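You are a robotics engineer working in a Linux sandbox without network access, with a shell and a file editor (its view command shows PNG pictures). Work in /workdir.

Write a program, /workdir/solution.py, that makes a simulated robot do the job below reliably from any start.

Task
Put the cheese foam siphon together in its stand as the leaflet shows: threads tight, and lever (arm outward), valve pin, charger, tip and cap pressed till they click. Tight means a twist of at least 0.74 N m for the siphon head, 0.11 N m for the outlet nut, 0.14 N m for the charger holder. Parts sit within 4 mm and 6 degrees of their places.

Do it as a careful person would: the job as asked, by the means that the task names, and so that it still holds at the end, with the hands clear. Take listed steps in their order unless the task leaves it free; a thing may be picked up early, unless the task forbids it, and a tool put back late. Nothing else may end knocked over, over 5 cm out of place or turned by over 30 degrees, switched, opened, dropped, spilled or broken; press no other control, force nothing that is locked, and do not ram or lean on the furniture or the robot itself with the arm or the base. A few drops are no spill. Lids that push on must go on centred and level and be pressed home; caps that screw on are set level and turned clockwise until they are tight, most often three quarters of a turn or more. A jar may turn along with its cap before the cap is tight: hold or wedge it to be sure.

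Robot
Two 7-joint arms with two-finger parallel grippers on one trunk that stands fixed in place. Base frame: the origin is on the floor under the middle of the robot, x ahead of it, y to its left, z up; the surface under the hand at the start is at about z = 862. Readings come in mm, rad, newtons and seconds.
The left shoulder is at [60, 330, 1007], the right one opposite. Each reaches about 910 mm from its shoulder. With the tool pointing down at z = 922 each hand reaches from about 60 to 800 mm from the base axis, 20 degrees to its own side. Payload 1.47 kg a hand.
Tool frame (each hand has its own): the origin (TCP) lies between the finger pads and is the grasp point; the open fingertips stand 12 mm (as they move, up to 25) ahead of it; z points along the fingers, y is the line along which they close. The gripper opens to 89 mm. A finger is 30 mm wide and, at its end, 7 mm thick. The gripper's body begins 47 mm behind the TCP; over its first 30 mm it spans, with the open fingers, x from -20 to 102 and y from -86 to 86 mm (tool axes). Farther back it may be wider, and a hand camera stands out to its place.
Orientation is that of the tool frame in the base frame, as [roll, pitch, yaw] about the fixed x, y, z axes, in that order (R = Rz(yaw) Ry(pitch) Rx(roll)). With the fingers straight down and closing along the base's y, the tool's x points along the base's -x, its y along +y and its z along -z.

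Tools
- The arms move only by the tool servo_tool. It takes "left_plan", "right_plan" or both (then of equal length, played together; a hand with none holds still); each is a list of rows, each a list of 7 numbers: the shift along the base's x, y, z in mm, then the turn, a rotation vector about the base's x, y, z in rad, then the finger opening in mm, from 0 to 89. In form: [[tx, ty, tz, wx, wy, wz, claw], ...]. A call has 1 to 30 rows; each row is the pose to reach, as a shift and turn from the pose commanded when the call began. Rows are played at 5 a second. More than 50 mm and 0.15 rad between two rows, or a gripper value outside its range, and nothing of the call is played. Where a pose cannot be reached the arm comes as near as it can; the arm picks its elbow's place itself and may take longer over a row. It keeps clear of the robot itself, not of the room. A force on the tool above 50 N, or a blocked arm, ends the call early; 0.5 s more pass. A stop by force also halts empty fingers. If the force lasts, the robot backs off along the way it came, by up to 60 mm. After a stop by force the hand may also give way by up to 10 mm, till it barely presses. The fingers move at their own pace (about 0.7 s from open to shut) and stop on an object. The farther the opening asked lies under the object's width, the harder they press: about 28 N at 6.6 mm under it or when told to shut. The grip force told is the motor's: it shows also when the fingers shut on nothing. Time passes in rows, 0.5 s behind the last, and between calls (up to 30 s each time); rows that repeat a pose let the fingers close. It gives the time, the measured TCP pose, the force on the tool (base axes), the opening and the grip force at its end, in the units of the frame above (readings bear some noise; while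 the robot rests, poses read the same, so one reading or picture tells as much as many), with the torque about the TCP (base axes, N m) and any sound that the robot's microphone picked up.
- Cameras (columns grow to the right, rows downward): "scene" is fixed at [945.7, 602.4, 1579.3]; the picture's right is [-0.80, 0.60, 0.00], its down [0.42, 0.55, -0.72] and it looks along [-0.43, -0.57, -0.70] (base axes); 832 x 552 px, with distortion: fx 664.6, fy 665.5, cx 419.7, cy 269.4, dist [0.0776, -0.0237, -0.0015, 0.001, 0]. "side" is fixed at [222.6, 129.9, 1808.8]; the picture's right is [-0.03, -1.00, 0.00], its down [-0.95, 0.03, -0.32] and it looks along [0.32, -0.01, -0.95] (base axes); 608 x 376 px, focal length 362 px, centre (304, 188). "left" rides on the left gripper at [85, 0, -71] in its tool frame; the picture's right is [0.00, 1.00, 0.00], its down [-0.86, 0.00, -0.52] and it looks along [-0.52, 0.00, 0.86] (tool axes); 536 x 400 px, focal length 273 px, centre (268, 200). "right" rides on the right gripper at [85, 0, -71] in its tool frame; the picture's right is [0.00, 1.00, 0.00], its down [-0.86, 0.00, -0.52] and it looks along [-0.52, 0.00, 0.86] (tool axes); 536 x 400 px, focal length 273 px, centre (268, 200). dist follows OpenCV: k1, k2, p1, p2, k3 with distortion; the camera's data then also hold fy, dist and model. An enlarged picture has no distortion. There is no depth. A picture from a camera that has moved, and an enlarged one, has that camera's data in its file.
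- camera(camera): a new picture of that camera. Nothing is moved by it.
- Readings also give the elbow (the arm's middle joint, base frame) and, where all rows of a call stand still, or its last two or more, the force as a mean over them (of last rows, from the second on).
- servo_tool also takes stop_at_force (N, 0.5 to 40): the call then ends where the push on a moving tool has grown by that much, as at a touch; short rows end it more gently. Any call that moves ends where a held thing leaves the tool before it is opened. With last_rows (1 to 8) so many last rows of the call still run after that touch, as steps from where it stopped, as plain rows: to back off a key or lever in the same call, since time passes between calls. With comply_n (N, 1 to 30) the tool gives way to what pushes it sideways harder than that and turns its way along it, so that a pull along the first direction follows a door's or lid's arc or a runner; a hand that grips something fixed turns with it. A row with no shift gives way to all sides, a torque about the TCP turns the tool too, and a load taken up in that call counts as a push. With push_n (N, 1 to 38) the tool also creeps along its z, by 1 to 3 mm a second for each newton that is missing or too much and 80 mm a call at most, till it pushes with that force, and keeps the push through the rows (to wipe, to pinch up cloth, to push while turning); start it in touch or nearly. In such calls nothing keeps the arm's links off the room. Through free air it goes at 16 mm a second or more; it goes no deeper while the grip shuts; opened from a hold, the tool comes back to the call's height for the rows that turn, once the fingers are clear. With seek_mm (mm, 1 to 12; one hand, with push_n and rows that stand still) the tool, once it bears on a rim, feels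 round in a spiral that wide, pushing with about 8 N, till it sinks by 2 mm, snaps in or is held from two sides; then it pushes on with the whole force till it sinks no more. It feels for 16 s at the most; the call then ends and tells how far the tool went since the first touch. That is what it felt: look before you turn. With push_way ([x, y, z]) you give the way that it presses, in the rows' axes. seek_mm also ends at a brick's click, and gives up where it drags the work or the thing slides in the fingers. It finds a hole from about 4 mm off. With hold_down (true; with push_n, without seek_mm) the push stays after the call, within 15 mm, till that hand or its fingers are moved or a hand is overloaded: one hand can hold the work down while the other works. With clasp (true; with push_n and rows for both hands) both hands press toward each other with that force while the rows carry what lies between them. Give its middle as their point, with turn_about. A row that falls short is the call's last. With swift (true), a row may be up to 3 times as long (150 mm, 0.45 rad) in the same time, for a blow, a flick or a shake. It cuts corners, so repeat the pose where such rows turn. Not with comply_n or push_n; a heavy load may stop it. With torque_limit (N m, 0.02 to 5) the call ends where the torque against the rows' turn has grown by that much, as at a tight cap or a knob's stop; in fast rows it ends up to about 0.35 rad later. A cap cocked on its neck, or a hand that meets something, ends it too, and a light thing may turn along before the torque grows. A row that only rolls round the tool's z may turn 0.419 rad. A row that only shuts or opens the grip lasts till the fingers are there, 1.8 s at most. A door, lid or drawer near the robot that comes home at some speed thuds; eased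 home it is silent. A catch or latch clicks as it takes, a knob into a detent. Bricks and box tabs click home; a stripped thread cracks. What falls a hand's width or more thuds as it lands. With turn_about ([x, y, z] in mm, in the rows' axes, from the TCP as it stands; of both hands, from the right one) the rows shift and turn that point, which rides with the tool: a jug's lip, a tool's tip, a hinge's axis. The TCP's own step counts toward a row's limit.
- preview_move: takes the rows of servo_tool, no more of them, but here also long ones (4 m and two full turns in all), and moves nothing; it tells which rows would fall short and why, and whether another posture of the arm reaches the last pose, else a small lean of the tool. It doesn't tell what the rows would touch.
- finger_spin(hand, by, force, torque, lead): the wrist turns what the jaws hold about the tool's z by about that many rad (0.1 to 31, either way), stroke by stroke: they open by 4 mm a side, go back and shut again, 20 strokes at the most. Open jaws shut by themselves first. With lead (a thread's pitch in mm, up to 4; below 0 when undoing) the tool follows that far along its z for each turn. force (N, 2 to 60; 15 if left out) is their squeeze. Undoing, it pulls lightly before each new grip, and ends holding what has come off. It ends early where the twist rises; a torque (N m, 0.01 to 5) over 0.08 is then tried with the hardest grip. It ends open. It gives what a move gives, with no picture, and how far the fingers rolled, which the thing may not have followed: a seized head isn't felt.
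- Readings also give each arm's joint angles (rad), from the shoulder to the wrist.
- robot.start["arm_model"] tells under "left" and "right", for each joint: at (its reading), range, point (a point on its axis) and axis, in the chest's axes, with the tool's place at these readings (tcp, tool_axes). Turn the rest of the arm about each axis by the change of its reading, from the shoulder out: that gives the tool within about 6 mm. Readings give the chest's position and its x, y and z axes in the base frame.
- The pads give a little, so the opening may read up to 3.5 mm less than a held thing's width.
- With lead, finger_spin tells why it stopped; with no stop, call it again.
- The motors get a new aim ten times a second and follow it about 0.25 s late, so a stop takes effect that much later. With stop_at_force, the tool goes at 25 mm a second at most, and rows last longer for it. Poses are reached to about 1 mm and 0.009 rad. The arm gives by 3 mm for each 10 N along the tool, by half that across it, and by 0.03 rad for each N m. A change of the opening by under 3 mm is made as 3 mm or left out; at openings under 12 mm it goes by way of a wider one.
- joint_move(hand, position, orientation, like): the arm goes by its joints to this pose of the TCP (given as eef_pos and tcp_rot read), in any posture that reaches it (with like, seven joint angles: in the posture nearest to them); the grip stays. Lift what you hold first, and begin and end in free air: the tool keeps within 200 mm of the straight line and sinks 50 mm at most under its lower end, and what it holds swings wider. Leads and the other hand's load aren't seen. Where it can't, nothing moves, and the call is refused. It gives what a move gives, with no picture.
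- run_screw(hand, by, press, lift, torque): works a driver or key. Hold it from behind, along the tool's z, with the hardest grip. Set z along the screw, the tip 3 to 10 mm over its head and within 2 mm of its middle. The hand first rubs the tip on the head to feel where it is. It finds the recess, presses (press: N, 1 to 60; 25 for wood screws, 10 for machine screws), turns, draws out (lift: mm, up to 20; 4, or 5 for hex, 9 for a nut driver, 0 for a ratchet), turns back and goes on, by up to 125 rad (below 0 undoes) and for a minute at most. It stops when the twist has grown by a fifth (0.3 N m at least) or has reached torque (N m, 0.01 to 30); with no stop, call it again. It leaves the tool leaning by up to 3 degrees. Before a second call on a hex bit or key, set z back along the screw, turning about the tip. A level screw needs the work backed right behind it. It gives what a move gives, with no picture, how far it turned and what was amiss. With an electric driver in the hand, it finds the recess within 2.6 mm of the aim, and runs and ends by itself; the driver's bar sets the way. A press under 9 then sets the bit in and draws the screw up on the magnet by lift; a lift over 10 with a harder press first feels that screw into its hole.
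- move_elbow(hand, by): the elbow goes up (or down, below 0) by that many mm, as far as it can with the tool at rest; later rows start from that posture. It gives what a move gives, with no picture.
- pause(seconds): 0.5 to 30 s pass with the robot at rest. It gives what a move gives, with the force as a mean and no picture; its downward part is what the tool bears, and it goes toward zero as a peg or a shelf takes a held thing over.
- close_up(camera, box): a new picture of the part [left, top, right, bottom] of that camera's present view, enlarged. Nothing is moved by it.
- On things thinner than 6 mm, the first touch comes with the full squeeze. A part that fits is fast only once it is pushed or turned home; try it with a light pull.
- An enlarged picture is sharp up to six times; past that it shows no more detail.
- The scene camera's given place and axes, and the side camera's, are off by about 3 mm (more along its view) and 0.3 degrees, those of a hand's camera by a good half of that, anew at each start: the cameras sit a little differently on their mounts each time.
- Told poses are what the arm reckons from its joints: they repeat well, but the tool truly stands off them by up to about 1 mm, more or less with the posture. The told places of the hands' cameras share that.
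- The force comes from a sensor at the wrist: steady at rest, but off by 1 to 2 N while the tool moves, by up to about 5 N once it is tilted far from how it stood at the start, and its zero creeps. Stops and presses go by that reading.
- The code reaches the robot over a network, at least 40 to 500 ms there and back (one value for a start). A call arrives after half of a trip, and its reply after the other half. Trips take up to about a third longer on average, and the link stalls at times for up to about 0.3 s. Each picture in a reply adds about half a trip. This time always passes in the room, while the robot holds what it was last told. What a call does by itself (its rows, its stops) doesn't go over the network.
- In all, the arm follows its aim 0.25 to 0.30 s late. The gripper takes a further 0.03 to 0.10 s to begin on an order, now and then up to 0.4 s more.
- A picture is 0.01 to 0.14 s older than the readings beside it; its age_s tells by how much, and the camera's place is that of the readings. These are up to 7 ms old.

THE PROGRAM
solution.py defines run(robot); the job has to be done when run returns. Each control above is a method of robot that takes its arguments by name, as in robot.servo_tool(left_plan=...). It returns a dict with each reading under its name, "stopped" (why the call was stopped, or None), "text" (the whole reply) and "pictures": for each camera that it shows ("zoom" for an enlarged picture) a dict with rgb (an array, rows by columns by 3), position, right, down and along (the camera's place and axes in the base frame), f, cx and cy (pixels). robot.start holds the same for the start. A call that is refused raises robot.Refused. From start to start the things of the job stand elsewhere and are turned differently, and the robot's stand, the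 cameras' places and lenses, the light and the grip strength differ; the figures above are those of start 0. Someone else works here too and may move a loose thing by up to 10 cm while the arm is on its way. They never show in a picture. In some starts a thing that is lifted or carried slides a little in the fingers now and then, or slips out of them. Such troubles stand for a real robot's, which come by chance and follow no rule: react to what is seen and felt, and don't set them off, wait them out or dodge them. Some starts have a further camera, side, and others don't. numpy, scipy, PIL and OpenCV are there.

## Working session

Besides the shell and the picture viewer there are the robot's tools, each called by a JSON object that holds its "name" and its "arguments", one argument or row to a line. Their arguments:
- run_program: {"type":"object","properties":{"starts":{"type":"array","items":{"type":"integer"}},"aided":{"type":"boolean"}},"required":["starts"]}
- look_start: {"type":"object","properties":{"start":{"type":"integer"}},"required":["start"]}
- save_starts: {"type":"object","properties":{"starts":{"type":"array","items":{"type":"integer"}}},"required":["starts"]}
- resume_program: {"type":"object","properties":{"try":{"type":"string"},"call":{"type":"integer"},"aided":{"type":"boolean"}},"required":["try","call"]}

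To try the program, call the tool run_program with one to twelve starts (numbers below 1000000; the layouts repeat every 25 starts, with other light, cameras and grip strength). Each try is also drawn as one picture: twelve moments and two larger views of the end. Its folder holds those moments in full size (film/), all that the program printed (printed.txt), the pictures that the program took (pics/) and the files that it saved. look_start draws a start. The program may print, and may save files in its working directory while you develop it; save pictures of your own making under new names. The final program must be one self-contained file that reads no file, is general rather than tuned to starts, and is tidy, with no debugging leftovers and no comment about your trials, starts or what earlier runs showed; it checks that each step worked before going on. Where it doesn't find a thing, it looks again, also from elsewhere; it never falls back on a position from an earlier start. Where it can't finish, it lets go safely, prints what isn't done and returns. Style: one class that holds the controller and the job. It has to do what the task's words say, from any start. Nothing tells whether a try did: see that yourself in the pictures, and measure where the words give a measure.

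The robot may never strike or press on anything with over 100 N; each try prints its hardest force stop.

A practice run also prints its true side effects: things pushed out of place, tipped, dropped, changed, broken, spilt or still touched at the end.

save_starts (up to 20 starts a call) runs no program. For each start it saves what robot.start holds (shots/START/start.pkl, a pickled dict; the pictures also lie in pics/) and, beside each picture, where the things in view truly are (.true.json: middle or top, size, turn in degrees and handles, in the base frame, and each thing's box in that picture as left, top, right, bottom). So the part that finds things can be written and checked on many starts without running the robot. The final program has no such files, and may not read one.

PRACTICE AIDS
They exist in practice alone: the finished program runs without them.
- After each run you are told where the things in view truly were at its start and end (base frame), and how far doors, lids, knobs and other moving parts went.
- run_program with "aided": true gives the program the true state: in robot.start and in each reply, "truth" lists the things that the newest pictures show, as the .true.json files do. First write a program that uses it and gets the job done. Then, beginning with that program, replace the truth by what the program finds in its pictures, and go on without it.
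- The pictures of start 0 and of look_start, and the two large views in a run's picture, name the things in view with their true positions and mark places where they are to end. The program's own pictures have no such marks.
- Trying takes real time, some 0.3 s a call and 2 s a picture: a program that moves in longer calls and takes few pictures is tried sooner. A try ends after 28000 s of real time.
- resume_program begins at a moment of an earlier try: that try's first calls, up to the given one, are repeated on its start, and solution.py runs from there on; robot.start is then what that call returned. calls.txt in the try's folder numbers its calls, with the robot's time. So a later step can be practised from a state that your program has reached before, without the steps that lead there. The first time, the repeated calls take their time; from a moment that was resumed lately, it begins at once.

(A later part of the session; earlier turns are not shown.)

```bash
cd /workdir && cat src/7_set.py; for n in 25 37; do dev/brief 024_start$n | head -40; done; dev/torq 024
```

```text
    # ------------------------------------------------------------------ setting parts in

    def adjust(self, sightings, priors):
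        """The poses that suit all sightings at once, from priors (name: pose, spread); each view may be a bit off."""
        views = list({id(sighting["view"]) for sighting in sightings})
        count = 6 * len(priors) + 3 * len(views)
        normal, pull = np.eye(count), np.zeros(count)
        for sighting in sightings:
            name, view, seen = sighting["name"], sighting["view"], sighting["pose"]
            pose, spread = priors[name]
            points, pivot = carry(seen, sighting["points"]), self.middle(name, seen)
            levers = self.levers(view, points, sighting["normals"], pivot)
            misses = (sighting["targets"] - dot(self.project(view, points), sighting["normals"])
                      + levers @ np.r_[pivot - self.middle(name, pose), twist(pose, seen)])
            rows = np.zeros((len(points), count))
            rows[:, 6 * list(priors).index(name) + np.arange(6)] = levers @ spread
            rows[:, 6 * len(priors) + 3 * views.index(id(view)) + np.arange(3)] = 0.8 * levers[:, :3]
            normal += rows.T * sighting["weights"] @ rows
            pull += rows.T * sighting["weights"] @ misses
        moves = np.linalg.solve(normal, pull)
        return {name: displaced(pose, self.extent(name)[0], spread @ moves[6 * i:6 * i + 6])
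                for i, (name, (pose, spread)) in enumerate(priors.items())}

    def move_built(self, name, pose):
        """Note that this built part has the pose, and that the others have gone along."""
        change = pose @ inverse(self.poses[name])
        for other in self.built:
            self.poses[other] = change @ self.poses[other]

    def measure(self, name, pose, spread, views):
        """Fit the siphon and a part at about this pose to the views; returns the part's pose and whether each shows."""
        parent = SEATS[name][0]
        priors = {parent: (self.poses[parent], np.diag([2, 2, 1, 0.004, 0.004, 0.06 * (parent == "head")])),
                  name: (pose, spread)}
        scores = []
        for share in (1.0, 0.35):
            built = {other: self.poses[other] for other in (parent, *self.built[-5:]) if other != name}
            self.shown_at(name, pose)
            pairs = [[self.sight(view, group, np.diag([0.6] * 3 + [0] * 3) + share * priors[first][1])
                      for first, group in ((parent, built), (name, {name: pose}))] for view in views]
            scores = [[sighting["score"] for sighting in pair] for pair in pairs]
            poses = self.adjust([sighting for pair in pairs for sighting in pair if sighting["score"] > 0.25], priors)
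            self.move_built(parent, poses[parent])
            pose = poses[name]
        self.shown_at(name, pose)
        return pose, np.sort(scores, 0)[-2:].mean(0) > 0.25

    def shown_at(self, name, pose):
        """Note the pose of a part, in a hand or not."""
        for hand, load in self.held.items():
            if load and load[0] == name:
                self.held[hand] = name, inverse(self.tool(hand)) @ pose
                return
        self.poses[name] = pose

    def observe(self, hand, name, point, radius, earlier):
        """A view of a part and its seat by this hand's camera, from another side than the earlier views; or None."""
        scene = self.scene()
        azimuth, elevation = grid(circle(18), (0.3, 0.55, 0.8))
        sides = 2.5 * sum(np.cos(azimuth - bearing(place(view["pose"]) - point)) ** 4 for view in earlier) + 0 * azimuth
        for i, eye in enumerate(point + 190 * heading(azimuth, elevation)):
            for thing in (name, SEATS[name][0]):
                points = carry(scene[thing], self.sketch(thing, scene[thing], eye)[0])
                points = points[np.argsort(size(points - point))[:30]]
                others = {other: scene[other] for other in (name, *self.built) if other != thing}
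                sides[i] += 3 * np.mean(self.hand_cut(points, eye, self.stance(OTHER[hand]))
                                        | self.hidden(points, eye, others))
            sides[i] += 0.7 * (self.mat_margin(point + (point - eye) * (point[2] - MAT_Z) / (eye[2] - point[2])) < 20)
        side, distance, roll, rise = grid(np.arange(len(sides)), (175, 235), circle(8), (0.05, 0.3))
        tools = self.aim(hand, point, azimuth[side], elevation[side], distance, roll, rise)
        if self.opening(hand) < 80:
            self.nudge(hand, claw=89)
        if self.reach(hand, tools, sides[side] + distance / 100, room=14) is None:
            return None
        return self.shoot(hand, point, radius)

    def gather(self, hand, name, point, radius, views, count):
        """Add so many views by this hand's camera to the views."""
        for _ in range(count):
            view = self.observe(hand, name, point, radius, views)
            views = views + [view] * (view is not None)
        return views

    def offset(self, name, pose):
        """The shift and the turn that would bring a part from this pose onto its seat."""
        seat = self.seat(name)
        rotation = twist(pose, seat) if name == "lever" else np.cross(axis(pose), Z)
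        return place(seat) - place(pose), rotation

    def seated(self, name, pose):
        """A part's pose on its seat, turned about the upright as in this pose."""
        return shift(place(self.seat(name))) @ turn(Z, bearing(axis(pose, 0)))

    def steer(self, hand, off, **options):
        """Bring the held part in line with its seat, but for this shift."""
        name, within = self.held[hand]
        pose = self.tool(hand) @ within
        by, rotation = self.offset(name, pose)
        goal = displaced(pose, np.zeros(3), np.r_[by + off, rotation]) @ inverse(within)
        return self.slide(hand, goal, **options)

    def height(self, hand):
        """How far the held part is above its seat."""
        name, within = self.held[hand]
        return -self.offset(name, self.tool(hand) @ within)[0][2]

    def measure_held(self, hand, views):
        """See how the held part sits in the fingers and over its seat; tells whether the siphon and the part show."""
        name, within = self.held[hand]
        squash = inverse(within) @ np.diag([1, self.opening(hand) / WIDTHS[name] if name in SQUASHED else 1, 1, 1]) @ within
        axes = np.kron(np.eye(2), self.tool(hand)[:3, :3])
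        spreads = [axes @ np.diag([2.5 * play, 1, 2.5 * play, 0.03, 0.1 * play, 0.03]) @ axes.T for play in (1, 3)]
        sinks = np.arange(0, np.clip(self.height(hand) - SEATS[name][3], 1, 0.6 * self.extent(name)[1]), 5)
        starts = shift(0, 0, -sinks) @ self.tool(hand) @ within @ squash
        scores = [np.mean([self.sight(view, {name: start}, spreads[0])["score"] for view in views]) for start in starts]
        for spread in spreads:
            pose, shown = self.measure(name, starts[np.argmax(scores - 0.07 * (sinks > 0))], spread, views)
            self.held[hand] = name, inverse(self.tool(hand)) @ pose @ inverse(squash) if shown[1] else within
            if shown[1]:
                break
        return shown

    def line_up(self, hand):
        """Bring the held part just over its seat, and see to it that it is in line; tells whether it is."""
        name, within = self.held[hand]
        depth = SEATS[name][3]
        by, rotation = self.offset(name, self.scene()[name])
        if size(by[:2]) > 12 or size(rotation) > 0.15:
            routes, options = self.ways_in(name, within)
            self.park(OTHER[hand])
            if name == "lever":
                routes, options["room"] = routes[:1], -2
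            if self.reach(hand, routes, **options) is None:
                return False
        hover = 40 if name == "bottle" else 12
        if self.steer(hand, (depth + hover) * Z, pace=6, stop_at_force=5)["stopped"]:
            self.nudge(hand, 8 * Z)
        if not self.holds(hand):
            return False
        point, radius = place(self.seat(name)) + (depth + hover - 2) * Z, max(WIDTHS[name] / 2 + hover + 6, 34)
        views = self.gather(OTHER[hand], name, point, radius, [self.shoot(hand, point, radius)], 2)
        siphon_shows, part_shows = self.measure_held(hand, views)
        if not siphon_shows:
            self.nudge(hand, 30 * Z)
            self.park(hand)
            self.find_siphon()
        elif part_shows and size(self.offset(name, self.scene()[name])[1]) < 0.15:
            return not self.steer(hand, (depth + 3) * Z, pace=4, stop_at_force=5)["stopped"] and self.holds(hand)
        return False

    def lower(self, hand):
        """Ease the held part into its seat, trying a little to each side if it meets the rim; tells whether it is in."""
        name = self.held[hand][0]
        end = 3.5 if name in ("sieve", "gasket") else 0
        for aside in 1.3 * np.r_[[0 * Z], heading(2 * circle(5))]:
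            self.steer(hand, aside + self.height(hand) * Z, pace=1, stop_at_force=5)
            self.nudge(hand, (end - self.height(hand)) * Z, pace=1.3, stop_at_force=7 if name in CLICKING[1:] else 4)
            if not self.holds(hand):
                break
            if self.height(hand) < np.clip(SEATS[name][3] - 2.5, end + 2, 10):
                return True
            self.nudge(hand, 4 * Z)
        return False

    def find_siphon(self):
        """Look for the stand anew; what is built has gone along with it."""
        name = "tower" if "bottle" in self.built else "stand"
        built = {part: self.poses.pop(part) for part in self.built}
        moved = shift(place(self.poses.pop(name) - built["stand"]) * (X + Y)) if self.hunt([name]) else np.eye(4)
        self.poses.update({part: moved @ pose for part, pose in built.items()})
        self.site = place(self.poses["stand"])

    def set_in(self, hand):
        """Set the held part into its seat and let it go; tells whether it is there, having fallen in or not."""
        name = self.held[hand][0]
        self.clicks = 0
        for _ in range(3):
            if self.line_up(hand) and self.lower(hand):
                if name in CLICKING[1:]:
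                    self.nudge(hand, -(self.height(hand) + 4) * Z, pace=1, stop_at_force=25)
                self.let_go(hand, slip=-16 * axis(self.seat(name) @ turn(Y, ARM_SLANT)) * (name == "lever"))
                self.poses[name] = self.seated(name, self.poses[name])
                self.built.append(name)
                return True
            self.nudge(hand, 10 * Z)
            if not self.holds(hand):
                self.nudge(hand, 30 * Z)
                return self.fell_in(name)
        self.nudge(hand, SEATS[name][3] * Z)
        self.put_down(hand)
        return False

    def sits(self, name):
        """See from two sides whether a built part is in its place; one that is gone gives None and is forgotten."""
        pose, (middle, reach) = self.poses[name], self.extent(name)
        hand = max(HANDS, key=lambda hand: size(place(self.tool(hand) - pose)))
        self.park(OTHER[hand])
        views = self.gather(hand, name, carry(pose, middle), max(reach + 12, 34), [], 2)
        spread = np.diag([1, 1, 3, 0.05, 0.05, 0.08])
        if name == "lever":
            pose = max(pose @ turn(Z, np.arange(-9, 10) * 0.14),
                       key=lambda guess: sum(self.sight(view, {name: guess}, spread)["score"] for view in views))
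        seen, shown = self.measure(name, pose, spread, views)
        by, rotation = self.offset(name, seen)
        if not shown[1] or by[2] > 2.6:
            self.built.remove(name)
            del self.poses[name]
            return None
        self.poses[name] = self.seated(name, seen)
        return bool(size(by) < 3.5 and size(rotation) < 0.1)

    def fell_in(self, name):
        """See whether a part that is missing has fallen into its seat."""
        self.poses[name] = self.seat(name)
        self.built.append(name)
        return self.sits(name) is not None

 seen leaflet v5 worth 1.40 score 0.77 shown 1.00 [ 815.7 -178.7 977. ] err [-7.1 9.7 7.8] tilt 30/0
 seen holder v24 worth 1.24 score 0.68 shown 1.00 [337.8 -21.5 873.1] err [-0.2 -4.5 -1.9] tilt 90/90
 seen charger v25 worth 1.06 score 0.76 shown 1.00 [ 305.2 -107.8 867.5] err [ 0.1 -4.4 -3.5] tilt 91/90
 seen cap v26 worth 1.11 score 0.80 shown 1.00 [387. -73.2 863.3] err [-1. -3.2 -7.7] tilt 1/0
 seen lever v30 worth 0.91 score 0.66 shown 1.00 [633.7 -85.4 863.3] err [-0.1 -3.3 -4.6] tilt 93/93
 seen bottle v49 worth 0.83 score 0.46 shown 1.00 [495. 88.1 936.7] err [-296. -189.9 2.6] tilt 1/0
 > examine head None FAILED
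===== bottle call 96 real 336  > pick bottle False FAILED
===== sieve call 163 real 475  MOVED sieve [495.0, 105.0, 1017.0] [495.0, 105.0, 1010.0] tilt 0 call 185
===== gasket call 194 real 530 ===== head call 228 real 606 ===== lever call 312 real 945  > plan_pick lever (4.18, 'left', 6371, 16)
#323 REFUSED joint_move left [ 484.16 15.4 1182. ] it found no way there; nothing moved
#323 REFUSED joint_move left [ 444.85 105.86 1159.68] it found no way there; nothing moved
#324 t555 line_up<set_in l jm [ 445. 106. 1127.] DEV 0.45 heard: thud, thud stopped (left hand): the held thing left the tool; the commanded pose is now the measured one
 > line_up lever False FAILED
 measure lever [106, 107] score 0.04 part moved [0. 0. 0.] [ 0. 0. -0.] siphon moved [-0.19 0.21 0.12] [-0.] offset [-0.29 0.36 0.09] [-0. -0. 0.42] err [-183.5 55.4 162.
 > sits lever None FAILED
 > set_in lever False FAILED
 > examine lever None FAILED
 > sits lever False FAILED
#399 t709 press<fasten l 0,0,0 r0.00 c0 push=26 -> 475.9,95,1068.9 F -5.3,2.2,25.9 M 0.15,0.2,0.04 w0 g22 (4s) heard: snap
===== pin call 410 real 1337 #434 t773 set_in<install l 0,0,-5.9 r0.00 c0 stop=25 -> 500.8,135.9,1065.9 F -1.5,2.1,12 M -0.07,0.11,-0.05 w8 g28 (5s) heard: snap
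===== nut call 455 real 1462  measure nut [137, 138, 139] score 0.55 part moved [ 1.01 -2.83 4.36] [ 0.01 -0. 0. ] siphon moved [0.25 0.08 0.04] [-0.] offset [ -0.89 3.09 -41.16] [-0.01 0. 0. ] err [
===== charger call 539 real 1820  measure charger [144, 145, 146] score 0.58 part moved [ 0.59 -2.91 -1.24] [ 0.01 -0.01 0. ] siphon moved [ 0.68 -0.39 -0.63] [-0.01] offset [ -0.86 2.26 -23.04] [-0.01 0
#562 t989 set_in<install r 0,0,-9.1 r0.00 c0 stop=25 -> 509.1,74.4,1083 F 1.3,-1.6,7.4 M 0.11,0.08,0.12 w17.5 g28 (11s) heard: snap
===== holder call 584 real 1993 ===== tip call 659 real 2399 #684 t1196 set_in<install l 0,0,-8 r0.00 c0 stop=25 -> 480.7,136.1,1086 F -2.1,0.4,12.7 M -0.1,0.07,-0.09 w18.8 g28 (10s) heard: snap
===== cap call 705 real 2570 #741 t1299 press<fasten l 0,0,0 r0.00 c0 push=26 -> 487.6,115.7,1137.3 F -1.7,1.7,25.8 M 0.07,0.17,0 w0 g22 (7s) heard: snap
The siphon is put together.
real 2706 s, in calls 2268 s, cpu 347 s, pictures 170, 441 MB
 seen leaflet v5 worth 1.36 score 0.75 shown 1.00 [ 741.2 -327.9 975.5] err [-10.8 13.4 6.3] tilt 30/0
 seen cap v21 worth 1.01 score 0.73 shown 1.00 [ 419.3 -216.5 864.8] err [-1.7 -0.5 -6.2] tilt 0/0
 seen stand v39 worth 0.97 score 0.53 shown 1.00 [461.9 -14.2 877.5] err [-4.1 1.8 -3.5] tilt 0/0
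===== bottle call 71 real 307 ===== sieve call 102 real 404 ===== gasket call 132 real 461 ===== head call 165 real 529 ===== lever call 240 real 799  > pick lever False FAILED
#265 t439 line_up<set_in r jm [ 464. -189. 1076.] heard: thud stopped (right hand): the held thing left the tool; the commanded pose is now the measured one
 > line_up lever False FAILED
 measure lever [77, 78] score 0.07 part moved [0. 0. 0.] [-0. 0. 0.] siphon moved [ 0.73 -0.79 -0.28] [0.] offset [ 0.82 -0.77 -0.28] [-0. 0. -0.98] err [ 2.4 272.8 162.8
 > sits lever None FAILED
 > set_in lever False FAILED
 > examine lever None FAILED
 > plan_pick lever (6.35, 'right', 6337, 7)
~~~~~ lever call 301 real 1074
 > plan_pick lever (5.05, 'right', 2781, 16)
 MOVED cap [421.0, -216.0, 871.0] [470.0, -191.0, 871.0] tilt 0 call 317
 > sits lever False FAILED
#358 t613 press<fasten l 0,0,0 r0.00 c0 push=26 -> 471,-36.4,1069 F -1.9,0.6,26 M 0.05,0.11,0 w0 g21 (5s) heard: snap
===== pin call 368 real 1228 #391 t668 set_in<install r 0,0,-8.7 r0.00 c0 stop=25 -> 441.6,-39,1064.2 F -1.2,0,6.5 M 0.17,-0.04,0.07 w7.9 g28 (6s) heard: snap
===== nut call 412 real 1346 #422 REFUSED joint_move right [ 455.2 -98.34 1182. ] it found no way there; nothing moved
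===== charger call 490 real 1659 #512 t876 set_in<install r 0,0,-8.5 r0.00 c0 stop=25 -> 484.5,-25.3,1090.2 F 0.3,-0.4,6.4 M 0.16,0.14,0.25 w17.6 g28 (7s) heard: snap
===== holder call 533 real 1807 #543 REFUSED joint_move right [ 464.05 -13.24 1196.55] it found no way there; nothing moved
 measure holder [124, 125, 126] score 0.53 part moved [-0.84 2.81 -0.96] [ 0.08 0.02 -0. ] siphon moved [ 0.32 -0.42 0.02] [-0.02] offset [ 2. -6.46 -75.98] [-0.07 -0.02 
===== tip call 609 real 2219 #633 t1084 set_in<install r 0,0,-8.8 r0.00 c0 stop=25 -> 431.2,-25.9,1087.4 F -0.9,-0.4,11.7 M 0.02,0.02,-0.08 w18.7 g28 (9s) heard: snap
===== cap call 654 real 2399  > pick cap False FAILED
#695 t1180 press<fasten r 0,0,0 r0.00 c0 push=26 -> 448,-18.4,1137.4 F -1.7,-0.9,25.6 M -0.12,0.03,-0.02 w0 g22 (6s) heard: snap
The siphon is put together.
real 2548 s, in calls 2127 s, cpu 295 s, pictures 146, 419 MB
start25 head True n5 peak 1.18 last 1.18 idle -0.02 | nut True n6 peak 0.27 last 0.27 idle -0.02 | holder True n6 peak 0.23 last 0.23 idle 0.00
start28 head True n5 peak 0.98 last 0.98 idle 0.02 | nut True n6 peak 0.25 last 0.25 idle 0.04 | holder True n6 peak 0.22 last 0.22 idle 0.03
start32 head True n5 peak 0.95 last 0.95 idle -0.01 | nut True n6 peak 0.19 last 0.19 idle 0.03 | holder True n6 peak 0.23 last 0.23 idle 0.00
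start36 head True n5 peak 0.99 last 0.99 idle 0.00 | nut True n6 peak 0.19 last 0.19 idle -0.01 | holder True n6 peak 0.23 last 0.23 idle -0.01
start37 head True n5 peak 0.95 last 0.95 idle -0.01 | nut True n6 peak 0.19 last 0.19 idle -0.01 | holder True n6 peak 0.22 last 0.22 idle 0.00
start41 head True n5 peak 0.97 last 0.97 idle -0.02 | nut True n6 peak 0.20 last 0.20 idle -0.01 | holder True n6 peak 0.22 last 0.22 idle 0.00
start44 head True n5 peak 0.97 last 0.97 idle 0.01 | nut True n6 peak 0.19 last 0.19 idle 0.01 | holder True n6 peak 0.24 last 0.24 idle 0.00
start56 head True n5 peak 0.99 last 0.99 idle -0.02 | nut True n6 peak 0.36 last 0.36 idle -0.03 | holder True n6 peak 0.23 last 0.23 idle -0.01
```

```bash
cd /workdir && cat src/3_see.py src/4_fit.py
```

```text
    # ------------------------------------------------------------------ pictures

    @staticmethod
    def camera_pose(picture):
        pose = shift(picture["position"])
        pose[:3, :3] = np.c_[picture["right"], picture["down"], picture["along"]]
        return pose

    def develop(self, camera, picture):
        """Make a view of a picture: its logarithmic colours, its true pose and where the hands stood."""
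        rgb, pose = picture["rgb"], self.camera_pose(picture)
        focal, centre = picture["f"], np.array([picture["cx"], picture["cy"]]) - 0.5
        if "dist" in picture:
            ideal = np.array([[focal, 0, centre[0]], [0, focal, centre[1]], [0, 0, 1]])
            real = ideal.copy()
            real[1, 1] = picture.get("fy", focal)
            rgb = cv2.undistort(rgb, real, np.array(picture["dist"], float), None, ideal)
        if camera in HANDS:
            pose = shift(self.tool(camera)[:3, :3] @ self.mount_error[camera]) @ pose
        return {"camera": camera, "rgb": rgb, "pose": pose, "focal": focal, "centre": centre,
                "hands": {hand: self.stance(hand) for hand in HANDS}}

    def shoot(self, camera, point=None, radius=None):
        """A new view from the camera: its whole picture, or enlarged round a point."""
        if point is None:
            return self.develop(camera, self.command("camera", camera=camera)["pictures"][camera])
        lens = self.lenses[camera]
        pose = self.tool(camera) @ self.mount[camera] if camera in HANDS else self.camera_pose(lens)
        local = carry(inverse(pose), point)
        whole = np.array(lens["rgb"].shape[1::-1])
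        half = whole * np.clip(lens["f"] * radius * size(local) / local[2] ** 2 / whole[1], 1 / 12, 0.49)
        middle = np.clip(lens["f"] * local[:2] / local[2] + (lens["cx"], lens["cy"]), half, whole - half)
        box = [int(round(v)) for v in np.r_[middle - half, middle + half]]
        return self.develop(camera, self.command("close_up", camera=camera, box=box)["pictures"]["zoom"])

    def scan(self, camera):
        """A new view of the camera's whole picture, twice as fine."""
        height, width = (count // 2 for count in self.lenses[camera]["rgb"].shape[:2])
        tiles = [[self.command("close_up", camera=camera, box=[x, y, x + width, y + height])["pictures"]["zoom"]
                  for x in (0, width)] for y in (0, height)]
        rgb = np.vstack([np.hstack([tile["rgb"] for tile in row]) for row in tiles])
        view = self.develop(camera, dict(tiles[0][0], rgb=rgb))
        if camera not in self.mat_colour:
            spots = self.mat_spots(6, -15)
            colours = self.sample(rgb, self.project(view, spots[self.in_sight(view, spots)])[None])
            self.mat_colour[camera] = np.median(colours[0], 0).astype(np.float32)
        return view

    def mat_spots(self, step, beyond):
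        """Points all over the mat, and so far beyond its edge."""
        x, y = grid(*(np.arange(-half, half, step) for half in MAT_HALF + beyond))
        spots = carry(self.mat, np.c_[x, y, 0 * x])
        return np.c_[spots[:, :2], self.floor(spots)]

    @staticmethod
    def project(view, points):
        local = (points - place(view["pose"])) @ view["pose"][:3, :3]
        return view["focal"] * local[..., :2] / np.maximum(local[..., 2:], 1) + view["centre"]

    @staticmethod
    def sample(image, pixels):
        return cv2.remap(image, pixels.astype(np.float32), None, cv2.INTER_LINEAR)

    def in_sight(self, view, points):
        """Whether the points lie inside the picture and are not hidden by a hand or an arm."""
        pixels = self.project(view, points)
        seen = ((pixels > 2) & (pixels < np.array(view["rgb"].shape[1::-1]) - 3)).all(-1)
        for hand, stance in view["hands"].items():
            seen &= ~self.hand_cut(points, place(view["pose"]), stance, hand == view["camera"])
        return seen

    def stance(self, hand):
        return self.tool(hand), self.opening(hand), np.c_[self.arm_balls(hand, self.joints(hand))[1:]]

    def hand_cut(self, points, eye, stance, fingers_only=False):
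        """Whether the line from each point to the eye passes through a hand or its arm."""
        tool, opening, arm = stance
        boxes = hand_boxes(opening)[:4 if fingers_only else None]
        cut = [boxes_cut(carry(inverse(tool), points) * mirror, carry(inverse(tool), eye) * mirror, boxes)
               for mirror in ((1, 1, 1), (1, -1, 1))]
        return np.any(cut if fingers_only else cut + [self.balls_cut(points, eye, arm)], 0)

    @staticmethod
    def balls_cut(points, eye, balls):
        """Whether the line from each point to the eye passes through one of the balls."""
        middles = balls[:, :3] - eye
        along = unit(points - eye) @ middles.T
        return ((dot(middles, middles) - along ** 2 < balls[:, 3] ** 2) & (along > 0)
                & (along < size(points - eye)[:, None])).any(1)

    def aim(self, hand, point, azimuth, elevation, distance, roll, rise):
        """Tool poses whose camera sees the point from that side, by rise above the picture's middle."""
        eyes = point + np.asarray(distance)[..., None] * heading(azimuth, elevation)
        return (shift(eyes) @ turn(Z, azimuth + np.pi / 2) @ turn(X, -np.pi / 2 - elevation) @ turn(Z, roll)
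                @ turn(X, -rise) @ inverse(self.mount[hand]))

    def find_mat(self, views):
        """Lay the mat's rectangle over what is green in the views; its x points away from the robot."""
        step, count = 4.0, 300
        x, y = np.meshgrid(np.arange(count) * step, (np.arange(count) - count / 2) * step)
        points = np.stack([x, y, np.full_like(x, MAT_Z)], -1)
        votes = np.zeros(x.shape, np.float32)
        for view in views:
            shade = np.log(cv2.GaussianBlur(view["rgb"], (0, 0), 1.5).astype(np.float32) + 12)
            green = shade @ np.float32([-0.5, 1, -0.5])
            green = self.sample(((green > 0.05) & (green < 0.3)).astype(np.float32), self.project(view, points))
            votes += (green - 0.35) * self.in_sight(view, points.reshape(-1, 3)).reshape(x.shape)
        best = []
        for degrees in range(-90, 90):
            spin = cv2.getRotationMatrix2D((count / 2, count / 2), degrees, 1)
            cover = cv2.blur(cv2.warpAffine(votes, spin, (count, count)), tuple(int(v) | 1 for v in 2 * MAT_HALF / step))
            _, score, _, spot = cv2.minMaxLoc(cover)
            best.append((score, degrees, *(cv2.invertAffineTransform(spin) @ (*spot, 1))))
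        score, degrees, column, row = max(best)
        self.mat = shift(column * step, (row - count / 2) * step, MAT_Z) @ turn(Z, np.radians(degrees))
        return score > 0.3

    def overlook(self, hand, point, height=380):
        """Hold the hand's camera high over the point; tells whether it got there."""
        azimuth, elevation, roll, rise = grid(circle(12), (1.55, 1.35, 1.15, 0.95), circle(12), (0.05, 0.2))
        if self.opening(hand) < 80:
            self.nudge(hand, claw=89)
        return self.reach(hand, self.aim(hand, point, azimuth, elevation, height, roll, rise),
                          5 * (1.55 - elevation) + 2 * rise, room=20) is not None

    # ------------------------------------------------------------------ fitting shapes to pictures

    @staticmethod
    def pieces(name):
        return [(profile, shift(foot) @ turn(Y, lean))
                for profile, foot, lean in COMPOUNDS.get(name, [(name, (0, 0, 0), 0)])]

    def skin(self, name):
        """Samples all over a thing: (place, tangent, both sides' normals), length, crease or not, and colour."""
        if ("skin", name) in self.cache:
            return self.cache["skin", name]
        step = max(self.extent(name)[1] / 14, 1.0)
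        facet = turn(Z, np.pi / FACETS)[:3, :3]
        samples = []
        for profile, local in self.pieces(name):
            corners = np.array([(r, 0, z) for r, z, _ in PROFILES[profile]], float)
            colours = [colour for _, _, colour in PROFILES[profile][:-1]]
            sides = np.diff(corners, axis=0)
            normals = unit(np.cross(Y, sides))
            section = []
            for i, (corner, side, normal) in enumerate(zip(corners, sides, normals)):
                count = int(np.ceil(size(side) / step))
                section += [((corner + side * (k + 0.5) / count, unit(side), facet @ normal, normal @ facet),
                             size(side) / count, False, colours[i] or "") for k in range(count)]
                crease = dot(normals[i - 1], normal) < 0.85 or colours[i - 1] != colours[i]
                section.append(((corner, Y, normals[i - 1], normal), 2 * np.pi * corner[0] / FACETS, crease, ""))
            for spin in local @ turn(Z, circle(FACETS)):
                samples += [(np.dot(frame, spin[:3, :3].T) + np.outer((1, 0, 0, 0), place(spin)), *rest)
                            for frame, *rest in section if rest[0] > 0]
        for low, high, colour in BOXES.get(name, []):
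            middle, half = np.add(high, low) / 2, np.subtract(high, low) / 2
            for (way, one, two), a, b in itertools.product(((X, Y, Z), (Y, Z, X), (Z, X, Y)), (1, -1), (1, -1)):
                for along in np.arange(step / 4 - half @ way, half @ way, step / 2):
                    spot = middle + along * way + half * a * one
                    samples += [((spot + half * b * two, way, a * one, b * two), step / 2, True, ""),
                                ((spot + half * b * two * 0.6, way, a * one, a * one), step / 2, False, colour)]
        self.cache["skin", name] = [np.array(column) for column in zip(*samples)]
        return self.cache["skin", name]

    def extent(self, name):
        """A thing's middle, in its own frame, and how far it reaches from there."""
        if ("extent", name) not in self.cache:
            balls = self.balls(name)
            middle = ((balls[:, :3] - balls[:, 3:]).min(0) + (balls[:, :3] + balls[:, 3:]).max(0)) / 2
            middle = np.where(abs(middle) < 2, 0, middle)
            self.cache["extent", name] = middle, (size(balls[:, :3] - middle) + balls[:, 3]).max()
        return self.cache["extent", name]

    def hidden(self, points, eye, things):
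        """Whether one of the things (name: pose) stands between each point and the eye."""
        covered = np.zeros(len(points), bool)
        for name, pose in things.items():
            middle, reach = self.extent(name)
            behind = points + unit(points - eye) * reach
            if not self.balls_cut(behind, eye, np.array([(*carry(pose, middle), reach + 4)])).any():
                continue
            for low, high, _ in BOXES.get(name, []):
                covered |= boxes_cut(carry(inverse(pose), points), carry(inverse(pose), eye), np.array([(low, high)]))
            for profile, local in self.pieces(name):
                into = inverse(pose @ local)
                covered |= profile_cut(carry(into, points), carry(into, eye), PROFILES[profile])
        return covered

    def outline(self, name, pose, eye):
        """The thing's edges as seen from the eye, in its own frame: places, tangents, normals and weights."""
        frames, lengths, creases, _ = self.skin(name)
        eye = carry(inverse(pose), eye)
        facing = dot(frames[:, 2:], eye - frames[:, :1]) > 0
        rim = facing[:, 0] != facing[:, 1]
        chosen = np.flatnonzero(rim | (facing[:, 0] & creases))
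        normals = unit(frames[:, 2] + frames[:, 3])
        chosen = chosen[~self.hidden(frames[chosen, 0] + 0.2 * normals[chosen], eye, {name: np.eye(4)})]
        return frames[chosen, 0], frames[chosen, 1], normals[chosen], (lengths * (0.4 + 0.6 * rim))[chosen]

    @staticmethod
    def slopes(view):
        """Per pixel: how steeply the colour changes (1 is a faint edge), and the doubled direction of that."""
        if "slopes" not in view:
            shade = np.log(view["rgb"].astype(np.float32) + 15)
            light = shade.mean(2, keepdims=True)
            layers = np.dstack([cv2.GaussianBlur(light, (0, 0), 0.9), 2 * cv2.GaussianBlur(shade - light, (0, 0), 1.5)])
            across, down = (cv2.Sobel(layers, -1, *order, scale=1 / 8) for order in ((1, 0), (0, 1)))
            xx, yy, xy = dot(across, across), dot(down, down), dot(across, down)
            steep = np.sqrt(xx + yy) + 1e-6
            view["slopes"] = np.dstack([steep / (0.008 + 2 * np.median(steep)), (xx - yy) / steep ** 2, 2 * xy / steep ** 2])
        return view["slopes"]

    def edges_near(self, view, pixels, normals, span):
        """The clearest edges along each normal: how many pixels off they lie, and how clear they are (0 to 1)."""
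        steps = np.arange(-span, span + 1)
        slopes = self.sample(self.slopes(view), pixels[:, None] + steps[:, None] * normals[:, None])
        steep = slopes[..., 0]
        before, here, after = steep[:, :-2], steep[:, 1:-1], steep[:, 2:]
        aligned = dot(slopes[:, 1:-1, 1:], heading(2 * bearing(normals))[:, None, :2])
        clarity = (here > before) * (here >= after) * here ** 2 / (here ** 2 + 1) * np.clip(2.5 * aligned - 1.3, 0, 1)
        offsets = steps[1:-1] + 0.5 * (before - after) / np.minimum(before + after - 2 * here, -1e-3)
        best = np.argsort(-clarity * (1 - 0.4 * abs(steps[1:-1]) / span), 1)[:, :6]
        return np.take_along_axis(offsets, best, 1), np.take_along_axis(clarity, best, 1)

    def levers(self, view, points, normals, pivot):
        """How many pixels the points go along their normals for a shift and for a turn about the pivot."""
        pull = np.stack([dot(self.project(view, points + 0.01 * way) - self.project(view, points), normals)
                         for way in (X, Y, Z)], -1) / 0.01
        return np.c_[pull, np.cross(points - pivot, pull)]

    def match(self, view, edges_at, pose, middle, spread):
        """Move a shape onto the view's edges, within the spread; returns a sighting or None."""
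        total, sighting, start = np.zeros(6), None, pose
        for share, tries in ((1.0, 40), (0.3, 16), (0.0, 1)):
            own, tangents, weights = edges_at(pose)
            if len(own) < 15:
                return None
            points, weights = carry(pose, own), weights / weights.sum()
            pixels = self.project(view, points)
            normals = unit(self.project(view, carry(pose, own + 0.01 * tangents)) - pixels)[:, ::-1] * (1, -1)
            levers = self.levers(view, points, normals, carry(pose, middle)) @ spread
            fine = max(0.2 * view["focal"] / size(points.mean(0) - place(view["pose"])), 1.0)
            play = share * np.sqrt(weights @ dot(levers, levers))
            offsets, clarity = self.edges_near(view, pixels, normals, int(min(2.5 * play + 4 * fine + 2, 110)))
            moves = share * np.random.default_rng(0).normal(size=(tries, 6)) * (np.arange(tries) > 0)[:, None]
            for width in np.geomspace(max(0.35 * play, 1.5 * fine), fine, 8):
                misses = offsets - (moves @ levers.T)[..., None]
                trust = clarity / (1 + (misses / width) ** 2) ** 2
                nearest = trust.argmax(-1)[..., None]
                trust, misses = (np.take_along_axis(a, nearest, -1)[..., 0] for a in (trust, misses))
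                targets = dot(pixels, normals) + moves @ levers.T + misses
                weighted = levers.T * (30 * weights * trust / width ** 2)[:, None]
                moves += np.linalg.solve(weighted @ levers + np.eye(6),
                                         weighted @ misses[..., None] - (total + moves)[..., None])[..., 0]
            best = np.argmax(trust @ weights - 0.004 * dot(total + moves, total + moves))
            total += moves[best]
            pose = displaced(start, middle, spread @ total)
            sighting = {"view": view, "pose": pose, "points": own, "normals": normals, "targets": targets[best],
                        "weights": 30 * weights * trust[best] / fine ** 2, "score": trust[best] @ weights}
        return sighting

    def sight(self, view, group, spread):
        """Find a rigid group of things (name: pose) in the view; the sighting tells the pose of the first."""
        first, pose = next(iter(group.items()))
        within = {name: inverse(pose) @ own for name, own in group.items()}
        others = {name: own for name, own in self.scene().items() if name not in group}
        eye = place(view["pose"])
        shown = []

        def edges_at(guess):
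            found, things = [], {name: guess @ local for name, local in within.items()}
            for name, local in within.items():
                points, tangents, normals, weights = self.outline(name, things[name], eye)
                outside = carry(things[name], points + 0.3 * normals)
                rest = {other: own for other, own in {**others, **things}.items() if other != name}
                seen = self.in_sight(view, outside) & ~self.hidden(outside, eye, rest)
                found.append((carry(local, points), tangents @ local[:3, :3].T, weights, seen))
            points, tangents, weights, seen = (np.concatenate(column) for column in zip(*found))
            shown.append(weights[seen].sum() / weights.sum())
            return points[seen], tangents[seen], weights[seen]

        sighting = self.match(view, edges_at, pose, self.extent(first)[0], spread)
        return dict(sighting or {"score": 0.0, "pose": pose}, name=first, shown=shown[-1])

    def scene(self):
        """The poses of all things, those in the hands included."""
        carried = {load[0]: self.tool(hand) @ load[1] for hand, load in self.held.items() if load}
        return {**self.poses, **carried}

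    def middle(self, name, pose=None):
        return carry(self.poses[name] if pose is None else pose, self.extent(name)[0])

    def bottom(self, name, pose):
        return carry(pose, self.skin(name)[0][:, 0])[:, 2].min()
```

```bash
cd /workdir && cat src/5_find.py; cat src/*.py | awk 'length>120{print NR": "length": "$0}'
```

```text
    # ------------------------------------------------------------------ finding things

    def tint(self, view, colour):
        """Per pixel: how much it looks like this colour (0 to 1)."""
        if colour not in view:
            ratio = cv2.GaussianBlur(view["rgb"].astype(np.float32), (0, 0), 0.9) / self.mat_colour[view["camera"]]
            usual, spread = np.float32(COLOURS[colour])
            off = (np.log(ratio + 0.08) @ SHADES.T - usual) / spread
            view[colour] = 1 / (1 + dot(off, off) ** 3)
        return view[colour]

    def ridges(self, view, slack):
        """For eight directions: how clear an edge of that direction is within slack pixels."""
        if ("ridges", slack) not in view:
            slopes = self.slopes(view)
            steep = slopes[..., 0]
            crest = np.clip(3 * steep / cv2.dilate(steep, np.ones((3, 3))) - 2, 0, 1) * steep ** 2 / (steep ** 2 + 2)
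            reach = cv2.getStructuringElement(cv2.MORPH_ELLIPSE, (2 * slack + 1,) * 2)
            view["ridges", slack] = np.stack([cv2.blur(cv2.dilate(
                crest * np.clip(2.5 * slopes[..., 1:] @ np.float32(way[:2]) - 1.2, 0, 1), reach), (3, 3))
                .astype(np.float16) for way in heading(circle(8))])
        return view["ridges", slack]

    def sketch(self, name, pose, eye):
        """A few points of a thing as seen from about there: on its edges (with tangents), faces and around it."""
        middle, reach = self.extent(name)
        way = carry(inverse(pose), eye) - middle
        key = name, tuple(np.round(5 * unit(way))), round(2 * np.log(size(way)))
        if key not in self.cache:
            points, tangents, normals, weights = self.outline(name, pose, eye)
            frames, lengths, _, colours = self.skin(name)
            facing = dot(frames[:, 2], unit(middle + way - frames[:, 0]))
            faces = np.flatnonzero((colours != "") & (facing > np.where(colours == "mirror", 0.8, 0.35)))
            faces = faces[evenly(lengths[faces] * facing[faces], 90)]
            faces = faces[~self.hidden(frames[faces, 0] + 0.3 * frames[faces, 2], middle + way, {name: np.eye(4)})]
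            edges, faces = evenly(weights, 60), faces[::1 + len(faces) // 40]
            rays = unit(points[edges] - middle - way)
            aside = unit(np.cross(rays, tangents[edges]))
            around = points[edges] + aside * np.sign(dot(aside, normals[edges]))[:, None] * (2.5 + reach / 20)
            around = around[~self.hidden(around + 2 * reach * rays, middle + way, {name: np.eye(4)})]
            self.cache[key] = points[edges], tangents[edges], frames[faces, 0], colours[faces], around
        return self.cache[key]

    def likeness(self, view, name, pose, offsets):
        """How well the view's colours suit the thing at the pose, shifted by each of the offsets (0 to 1)."""
        _, _, faces, colours, _ = self.sketch(name, pose, place(view["pose"]))
        pixels = self.project(view, carry(pose, faces) + offsets[:, None])
        return sum((self.sample(self.tint(view, colour), pixels[:, colours == colour]).sum(1)
                    for colour in set(colours)), np.zeros(len(offsets))) / max(len(faces), 1)

    def rests(self, name, odd=False):
        """The ways in which a thing usually lies on a level top, or all the other ways."""
        if name == "leaflet":
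            return turn(Z, bearing(axis(self.mat, 0)) + np.arange(-0.36, 0.37, 0.04)) @ turn(Y, LEAFLET_LEAN)
        if name == "lever":
            roll, pitch = grid(circle(12), (-1, -0.5, 0, 0.5, 1)) if odd else ([np.pi / 2, -np.pi / 2], 0.09)
            tilts = turn(Y, pitch) @ turn(X, roll)
        elif odd:
            tilts = turn(Y, np.array([0, 0.12, 0.38, 0.5, 0.62, 1]) * np.pi)
        else:
            tilts = turn(Y, [0 if name in STANDING else np.pi / 2])
        found = []
        for tilt in tilts:
            level = shift(-carry(tilt, self.extent(name)[0])) @ tilt
            level[2, 3] -= self.bottom(name, level)
            round_about = abs(tilt[2, 2]) > 0.999 and name not in ("head", "lever", "block")
            found += list(turn(Z, circle(1 if round_about else 48 if name == "block" else 24)) @ level)
        return found

    def guesses(self, view, name, near=None, odd=False, off_mat=False):
        """Rough poses of a thing that suit the view, best first; near is a point and a distance."""
        middle, reach = self.extent(name)
        eye, step = place(view["pose"]), np.clip(reach / 8, 2, 5)
        spots = self.mat_spots(step, 130)
        x, y, _ = carry(inverse(self.mat), spots).T
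        if near:
            wanted = size((spots - near[0])[:, :2]) < near[1]
        elif name == "leaflet":
            wanted = x > MAT_HALF[0] - 20
        else:
            wanted = ((self.mat_margin(spots) < -8) == off_mat) & (x > -MAT_HALF[0] - 8)
        rests = self.rests(name, odd)
        scale = view["focal"] / (eye[2] - MAT_Z)
        own = np.max([self.tint(view, colour) for colour in set(self.skin(name)[3]) - {""}], 0)
        middles = spots + carry(rests[len(rests) // 2], middle)
        pixels = np.round(self.project(view, middles)).astype(int)
        wanted &= ((pixels >= 0) & (pixels < own.shape[::-1])).all(1)
        wanted[wanted] = cv2.blur(own, (int(1.2 * min(reach, 70) * scale) | 1,) * 2).T[tuple(pixels[wanted].T)] > 0.1
        wanted[wanted] = ~self.hidden(middles[wanted] + 4 * Z, eye, {n: p for n, p in self.poses.items() if n != name})
        spots, cells = spots[wanted], (x // 90 * 100 + y // 90)[wanted]
        ridges = self.ridges(view, int(np.clip(round(0.6 * step * scale), 1, 8)))
        found = []
        for cell, rest in itertools.product(set(cells), rests):
            centre = spots[cells == cell].mean(0)
            pose, offsets = shift(centre) @ rest, spots[cells == cell] - centre
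            colour = self.likeness(view, name, pose, offsets)
            offsets, colour = offsets[colour > 0.3], colour[colour > 0.3]
            if not len(offsets):
                continue
            points, tangents, _, _, around = self.sketch(name, pose, eye)
            alike = self.sample(own, self.project(view, carry(pose, around) + offsets[:, None])).mean(1)
            along = self.project(view, carry(pose, points + tangents)) - self.project(view, carry(pose, points))
            ways = np.round((bearing(along) + np.pi / 2) * 8 / np.pi).astype(int) % 8
            pixels = np.round(self.project(view, carry(pose, points) + offsets[:, None])).astype(int)
            inside = np.clip(pixels, 0, np.array(ridges.shape[:0:-1]) - 1)
            edges = np.where((pixels == inside).all(-1), ridges[ways, inside[..., 1], inside[..., 0]], 0.2)
            scores = edges.mean(1) * colour * (1 - (0.4 if odd else 0.8) * alike)
            found += [(scores[i], offsets[i], pose) for i in np.argsort(-scores)[:4]]
        found.sort(key=lambda guess: -guess[0])
        return [(score, shift(offset) @ pose) for score, offset, pose in found[:400] if score > 0.08]

    def bunches(self, name, guesses):
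        """The guesses sorted by place: for each place its best score and a few clearly different poses."""
        bunches = []
        for score, pose in guesses:
            apart = [size(self.middle(name, pose) - self.middle(name, poses[0])) for _, poses in bunches]
            if min(apart, default=np.inf) > 0.5 * self.extent(name)[1] + 4:
                bunches.append((score, [pose]))
                continue
            poses = bunches[np.argmin(apart)][1]
            if all(size(twist(pose, other)) > 0.4 or size(place(pose) - place(other)) > 9 for other in poses[:12]):
                poses.append(pose)
        return bunches

    def judge(self, view, name, pose):
        """Fit a loose thing to the view from a rough pose; the sighting's worth counts edges and colours."""
        ray = unit(self.middle(name, pose) - place(view["pose"]))
        tilt = 0.015 if abs(pose[2, 2]) > 0.999 or name == "leaflet" else 0.12
        spread = np.diag([2.5, 2.5, 2.5, tilt, tilt, min(4 / self.extent(name)[1], 0.14)])
        spread[:3, :3] += 3 * np.outer(ray, ray)
        sighting = self.sight(view, {name: pose}, spread)
        colour = 1 if name == "bottle" else self.likeness(view, name, sighting["pose"], np.zeros((1, 3)))[0]
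        edges = sighting["score"] / (0.55 if name in FAINT else 0.72) * min(sighting["shown"] / 0.6, 1)
        return dict(sighting, edges=edges, worth=edges * min(colour / 0.7, 1), view=view)

    def settled(self, name, pose, eye):
        """The pose, laid level and onto the mat or table where it is nearly so."""
        up = pose[2, :3]
        rests = [(-0.135, np.sign(up[1]), -0.045)] if name == "lever" else [up * Z, up * (X + Y)]
        for rest in unit(np.array(rests)):
            if rest @ up > 0.988:
                pose = displaced(pose, self.extent(name)[0], np.r_[0, 0, 0, np.cross(pose[:3, :3] @ rest, Z)])
        ray = self.middle(name, pose) - eye
        gap = self.bottom(name, pose) - self.floor(self.middle(name, pose))
        way = Z + 8 * unit(ray)[2] * unit(ray)
        return shift(-gap * way / way[2]) @ pose if gap < 1 + size(ray) / 70 and name != "leaflet" else pose

    def clashes(self, name, pose):
        """Whether a thing at this pose would lie partly inside another one."""
        own = self.balls_at(name, pose)[::3]
        others = [self.balls_at(*thing) for thing in self.poses.items() if thing[0] not in (name, "leaflet")]
        return any(np.mean((size(own[:, None, :3] - balls[:, :3]) < balls[:, 3]).any(1)) > 0.2 for balls in others)

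    def note(self, sighting, needed):
        """Keep the pose of a sighted thing if the sighting is worth that much; returns it if so."""
        if sighting["worth"] < needed:
            return None
        name = sighting["name"]
        pose = self.settled(name, sighting["pose"], place(sighting["view"]["pose"]))
        if self.clashes(name, pose):
            return None
        self.poses[name] = pose
        return sighting

    def close_look(self, camera, name, pose):
        return self.shoot(camera, self.middle(name, pose), self.extent(name)[1] + 12)

    def best_fit(self, view, name, poses):
        best = max((self.judge(view, name, pose) for pose in poses), key=WORTH)
        return max(best, self.judge(view, name, best["pose"]), key=WORTH)

    def find(self, name, views, **where):
        """Search the views for a thing; returns the best sighting of it on enlarged pictures."""
        leads = [(score, view["camera"], poses) for view in views
                 for score, poses in self.bunches(name, self.guesses(view, name, **where))]
        best = {"name": name, "worth": 0.0}
        for _, camera, poses in sorted(leads, key=lambda lead: -lead[0])[:6]:
            if best["worth"] < SURE:
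                view = self.close_look(camera, name, poses[0])
                best = max(best, self.best_fit(view, name, poses[:12 if where.get("odd") else 5]), key=WORTH)
        return best

    def look_again(self, hand, name, pose):
        """Fit a thing anew from where the hand is, there or (if it was known) near by; returns the sighting or None."""
        view = self.close_look(hand, name, pose)
        best = self.best_fit(view, name, [pose])
        best["worth"] = max(best["worth"], best["edges"] - 0.15)
        if best["worth"] < SURE and name in PARTS[1:]:
            guesses = self.guesses(view, name, (self.middle(name, pose), 14), odd=True)
            for _, poses in self.bunches(name, guesses)[:2]:
                best = max(best, self.best_fit(view, name, poses[:12]), key=WORTH)
        if best["worth"] >= LIKELY or name not in self.poses:
            return self.note(best, LIKELY)
        across = np.cross(self.middle(name, best["pose"]) - self.middle(name), axis(view["pose"]))
        stayed = size(across) < 4 and size(twist(pose, best["pose"])) < 0.2
        return (stayed and self.note(best, POSSIBLE)
                or self.note(self.find(name, [self.scan(hand)], near=(place(pose), 160)), LIKELY))

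    def examine(self, name, pose):
        """Look from near at what may be the thing; tells whether it is."""
        point = self.middle(name, pose)
        hand = min(self.free_hands(), key=lambda hand: size(self.shoulder[hand] - point))
        self.park(OTHER[hand])
        return self.overlook(hand, point, 200 + 1.5 * self.extent(name)[1]) and self.look_again(hand, name, pose)

    def free_hands(self):
        return [hand for hand in HANDS if not self.held[hand]]

    def survey(self, along, across, height):
        """Views of the mat by the free hands from these places."""
        views = []
        for hand in self.free_hands()[:2 if across else 1]:
            point = carry(self.mat, np.array([along, across * np.sign(self.shoulder[hand][1]), 0]))
            if not views and size((place(self.tool(OTHER[hand])) - point)[:2]) < 250:
                self.park(OTHER[hand])
            if self.overlook(hand, point, height):
                views.append(self.scan(hand))
        return views

    def hunt(self, names):
        """Look over the mat from one place after another till these things are found; tells whether they are."""
        for name in names:
            self.poses.pop(name, None)
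        decoys = {name: [] for name in names}
        for overlook in OVERLOOKS:
            views, doubts = self.survey(*overlook), []
            for name in names:
                if name not in self.poses:
                    doubts.append(self.find(name, views))
                    self.note(doubts[-1], SURE if len(names) > 1 else np.inf)
            for odd, off_mat in itertools.product((False, True), repeat=2):
                doubts += [self.find(name, views, odd=odd, off_mat=off_mat) for name in names
                           if name in PARTS[1:] and name not in self.poses
                           and 0 < odd + off_mat < 2 + (overlook != OVERLOOKS[0])
                           and max(doubt["worth"] for doubt in doubts if doubt["name"] == name) < 1]
            for doubt in sorted(doubts, key=WORTH, reverse=True):
                name = doubt["name"]
                if name in self.poses or doubt["worth"] < LIKELY / 2:
                    continue
                spot = self.middle(name, doubt["pose"])
                if sum(size(spot - decoy) < 20 for decoy in decoys[name]) < 2 and not self.examine(name, doubt["pose"]):
                    decoys[name].append(spot)
            if all(name in self.poses for name in names):
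                return True
        return False

    def locate(self, name):
        """Tells whether a thing's place is known, after looking for it if need be."""
        if name in self.lost and name not in self.poses:
            self.examine(name, self.lost.pop(name))
        return name in self.poses or self.hunt([name])

    def find_leaflet(self):
        """Find the leaflet behind the mat, so as to keep clear of it."""
        point = carry(self.mat, np.array([MAT_HALF[0] + 110, 0, 110]))
        aside, elevation, roll = grid((-0.3, -0.15, 0, 0.15, 0.3), (0.6, 0.75, 0.9), (0, np.pi))
        for hand in HANDS:
            tools = self.aim(hand, point, bearing(-axis(self.mat, 0)) + aside, elevation, 450, roll, 0.15 + 0 * roll)
            self.park(OTHER[hand])
            if (self.reach(hand, tools, 3 * abs(aside), room=20) is not None
                    and self.note(self.find("leaflet", [self.scan(hand)]), LIKELY)):
                return

    def calibrate(self, hand):
        """See the stand with the hand turned in several ways, to learn how the camera sits on its mount."""
        azimuth, elevation, roll = grid(circle(12), (0.9, 1.15, 1.4), circle(12))
        rows, values, tools = [np.c_[np.eye(3) / 4, np.zeros((3, 3))], 2 * np.eye(6)[5:]], [np.zeros(3), [2 * MAT_Z]], []
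        for _ in range(4):
            choices = self.aim(hand, self.middle("stand"), azimuth, elevation, 215, roll, 0.12 + 0 * roll)
            alike = sum((np.exp(np.sum(choices[:, :3, :3] * tool[:3, :3], (1, 2)) - 1) for tool in tools), 0 * roll)
            before = place(self.poses["stand"])
            sighting = (self.reach(hand, choices, alike, room=20) is not None
                        and self.look_again(hand, "stand", self.poses["stand"]))
            if not sighting:
                break
            if tools and size(place(self.poses["stand"]) - before) > 15:
                return self.calibrate(hand)
            tools.append(self.tool(hand))
            rows.append(np.c_[-tools[-1][:3, :3], np.eye(3)])
            values.append(place(sighting["pose"]))
        if tools:
            solution = np.linalg.lstsq(np.vstack(rows), np.concatenate(values), rcond=None)[0]
            self.mount_error[hand] = self.mount_error[hand] + solution[:3]
            self.poses["stand"] = shift(solution[3:])
        return len(tools) > 2

517: 123:         return np.minimum(self.hand_clearance(self.links(hand, joints)[0], self.opening(hand), obstacles, self.held[hand]),
586: 122:         """Move the joints straight to these angles, in parts where the tool's way bends much; tells if they got there."""
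751: 121:             cover = cv2.blur(cv2.warpAffine(votes, spin, (count, count)), tuple(int(v) | 1 for v in 2 * MAT_HALF / step))
850: 125:             view["slopes"] = np.dstack([steep / (0.008 + 2 * np.median(steep)), (xx - yy) / steep ** 2, 2 * xy / steep ** 2])
1202: 121:         rows, values, tools = [np.c_[np.eye(3) / 4, np.zeros((3, 3))], 2 * np.eye(6)[5:]], [np.zeros(3), [2 * MAT_Z]], []
1225: 123:         """The ways to take a thing that has this pose: tool poses, widths, costs, and kinds (below 0: can't set it in)."""
1245: 123:             setting = (bare is not None and lowest >= bare) & (abs(side) < 2) & (depth > 0.35 * deepest) & (abs(pitch) < 8)
1295: 122:                  + 20 * (gaps.min(1) < reach + 8) + (np.maximum(far - 600, 0) + abs(np.clip(near, 330, 520) - near)) / 80)
1419: 128:         if min(size(rest[2, :3] - self.poses[name][2, :3]) for rest in self.rests(name)) > 0.1 and name in (*STANDING, "lever"):
1570: 124:         squash = inverse(within) @ np.diag([1, self.opening(hand) / WIDTHS[name] if name in SQUASHED else 1, 1, 1]) @ within
1612: 121:         """Ease the held part into its seat, trying a little to each side if it meets the rim; tells whether it is in."""
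1829: 121:         hand, index = self.bring(shift(0, 0, (45, 0)) @ tools[:, None], 0, costs=abs(aside) / 30, ignore=(name,), room=1)
```

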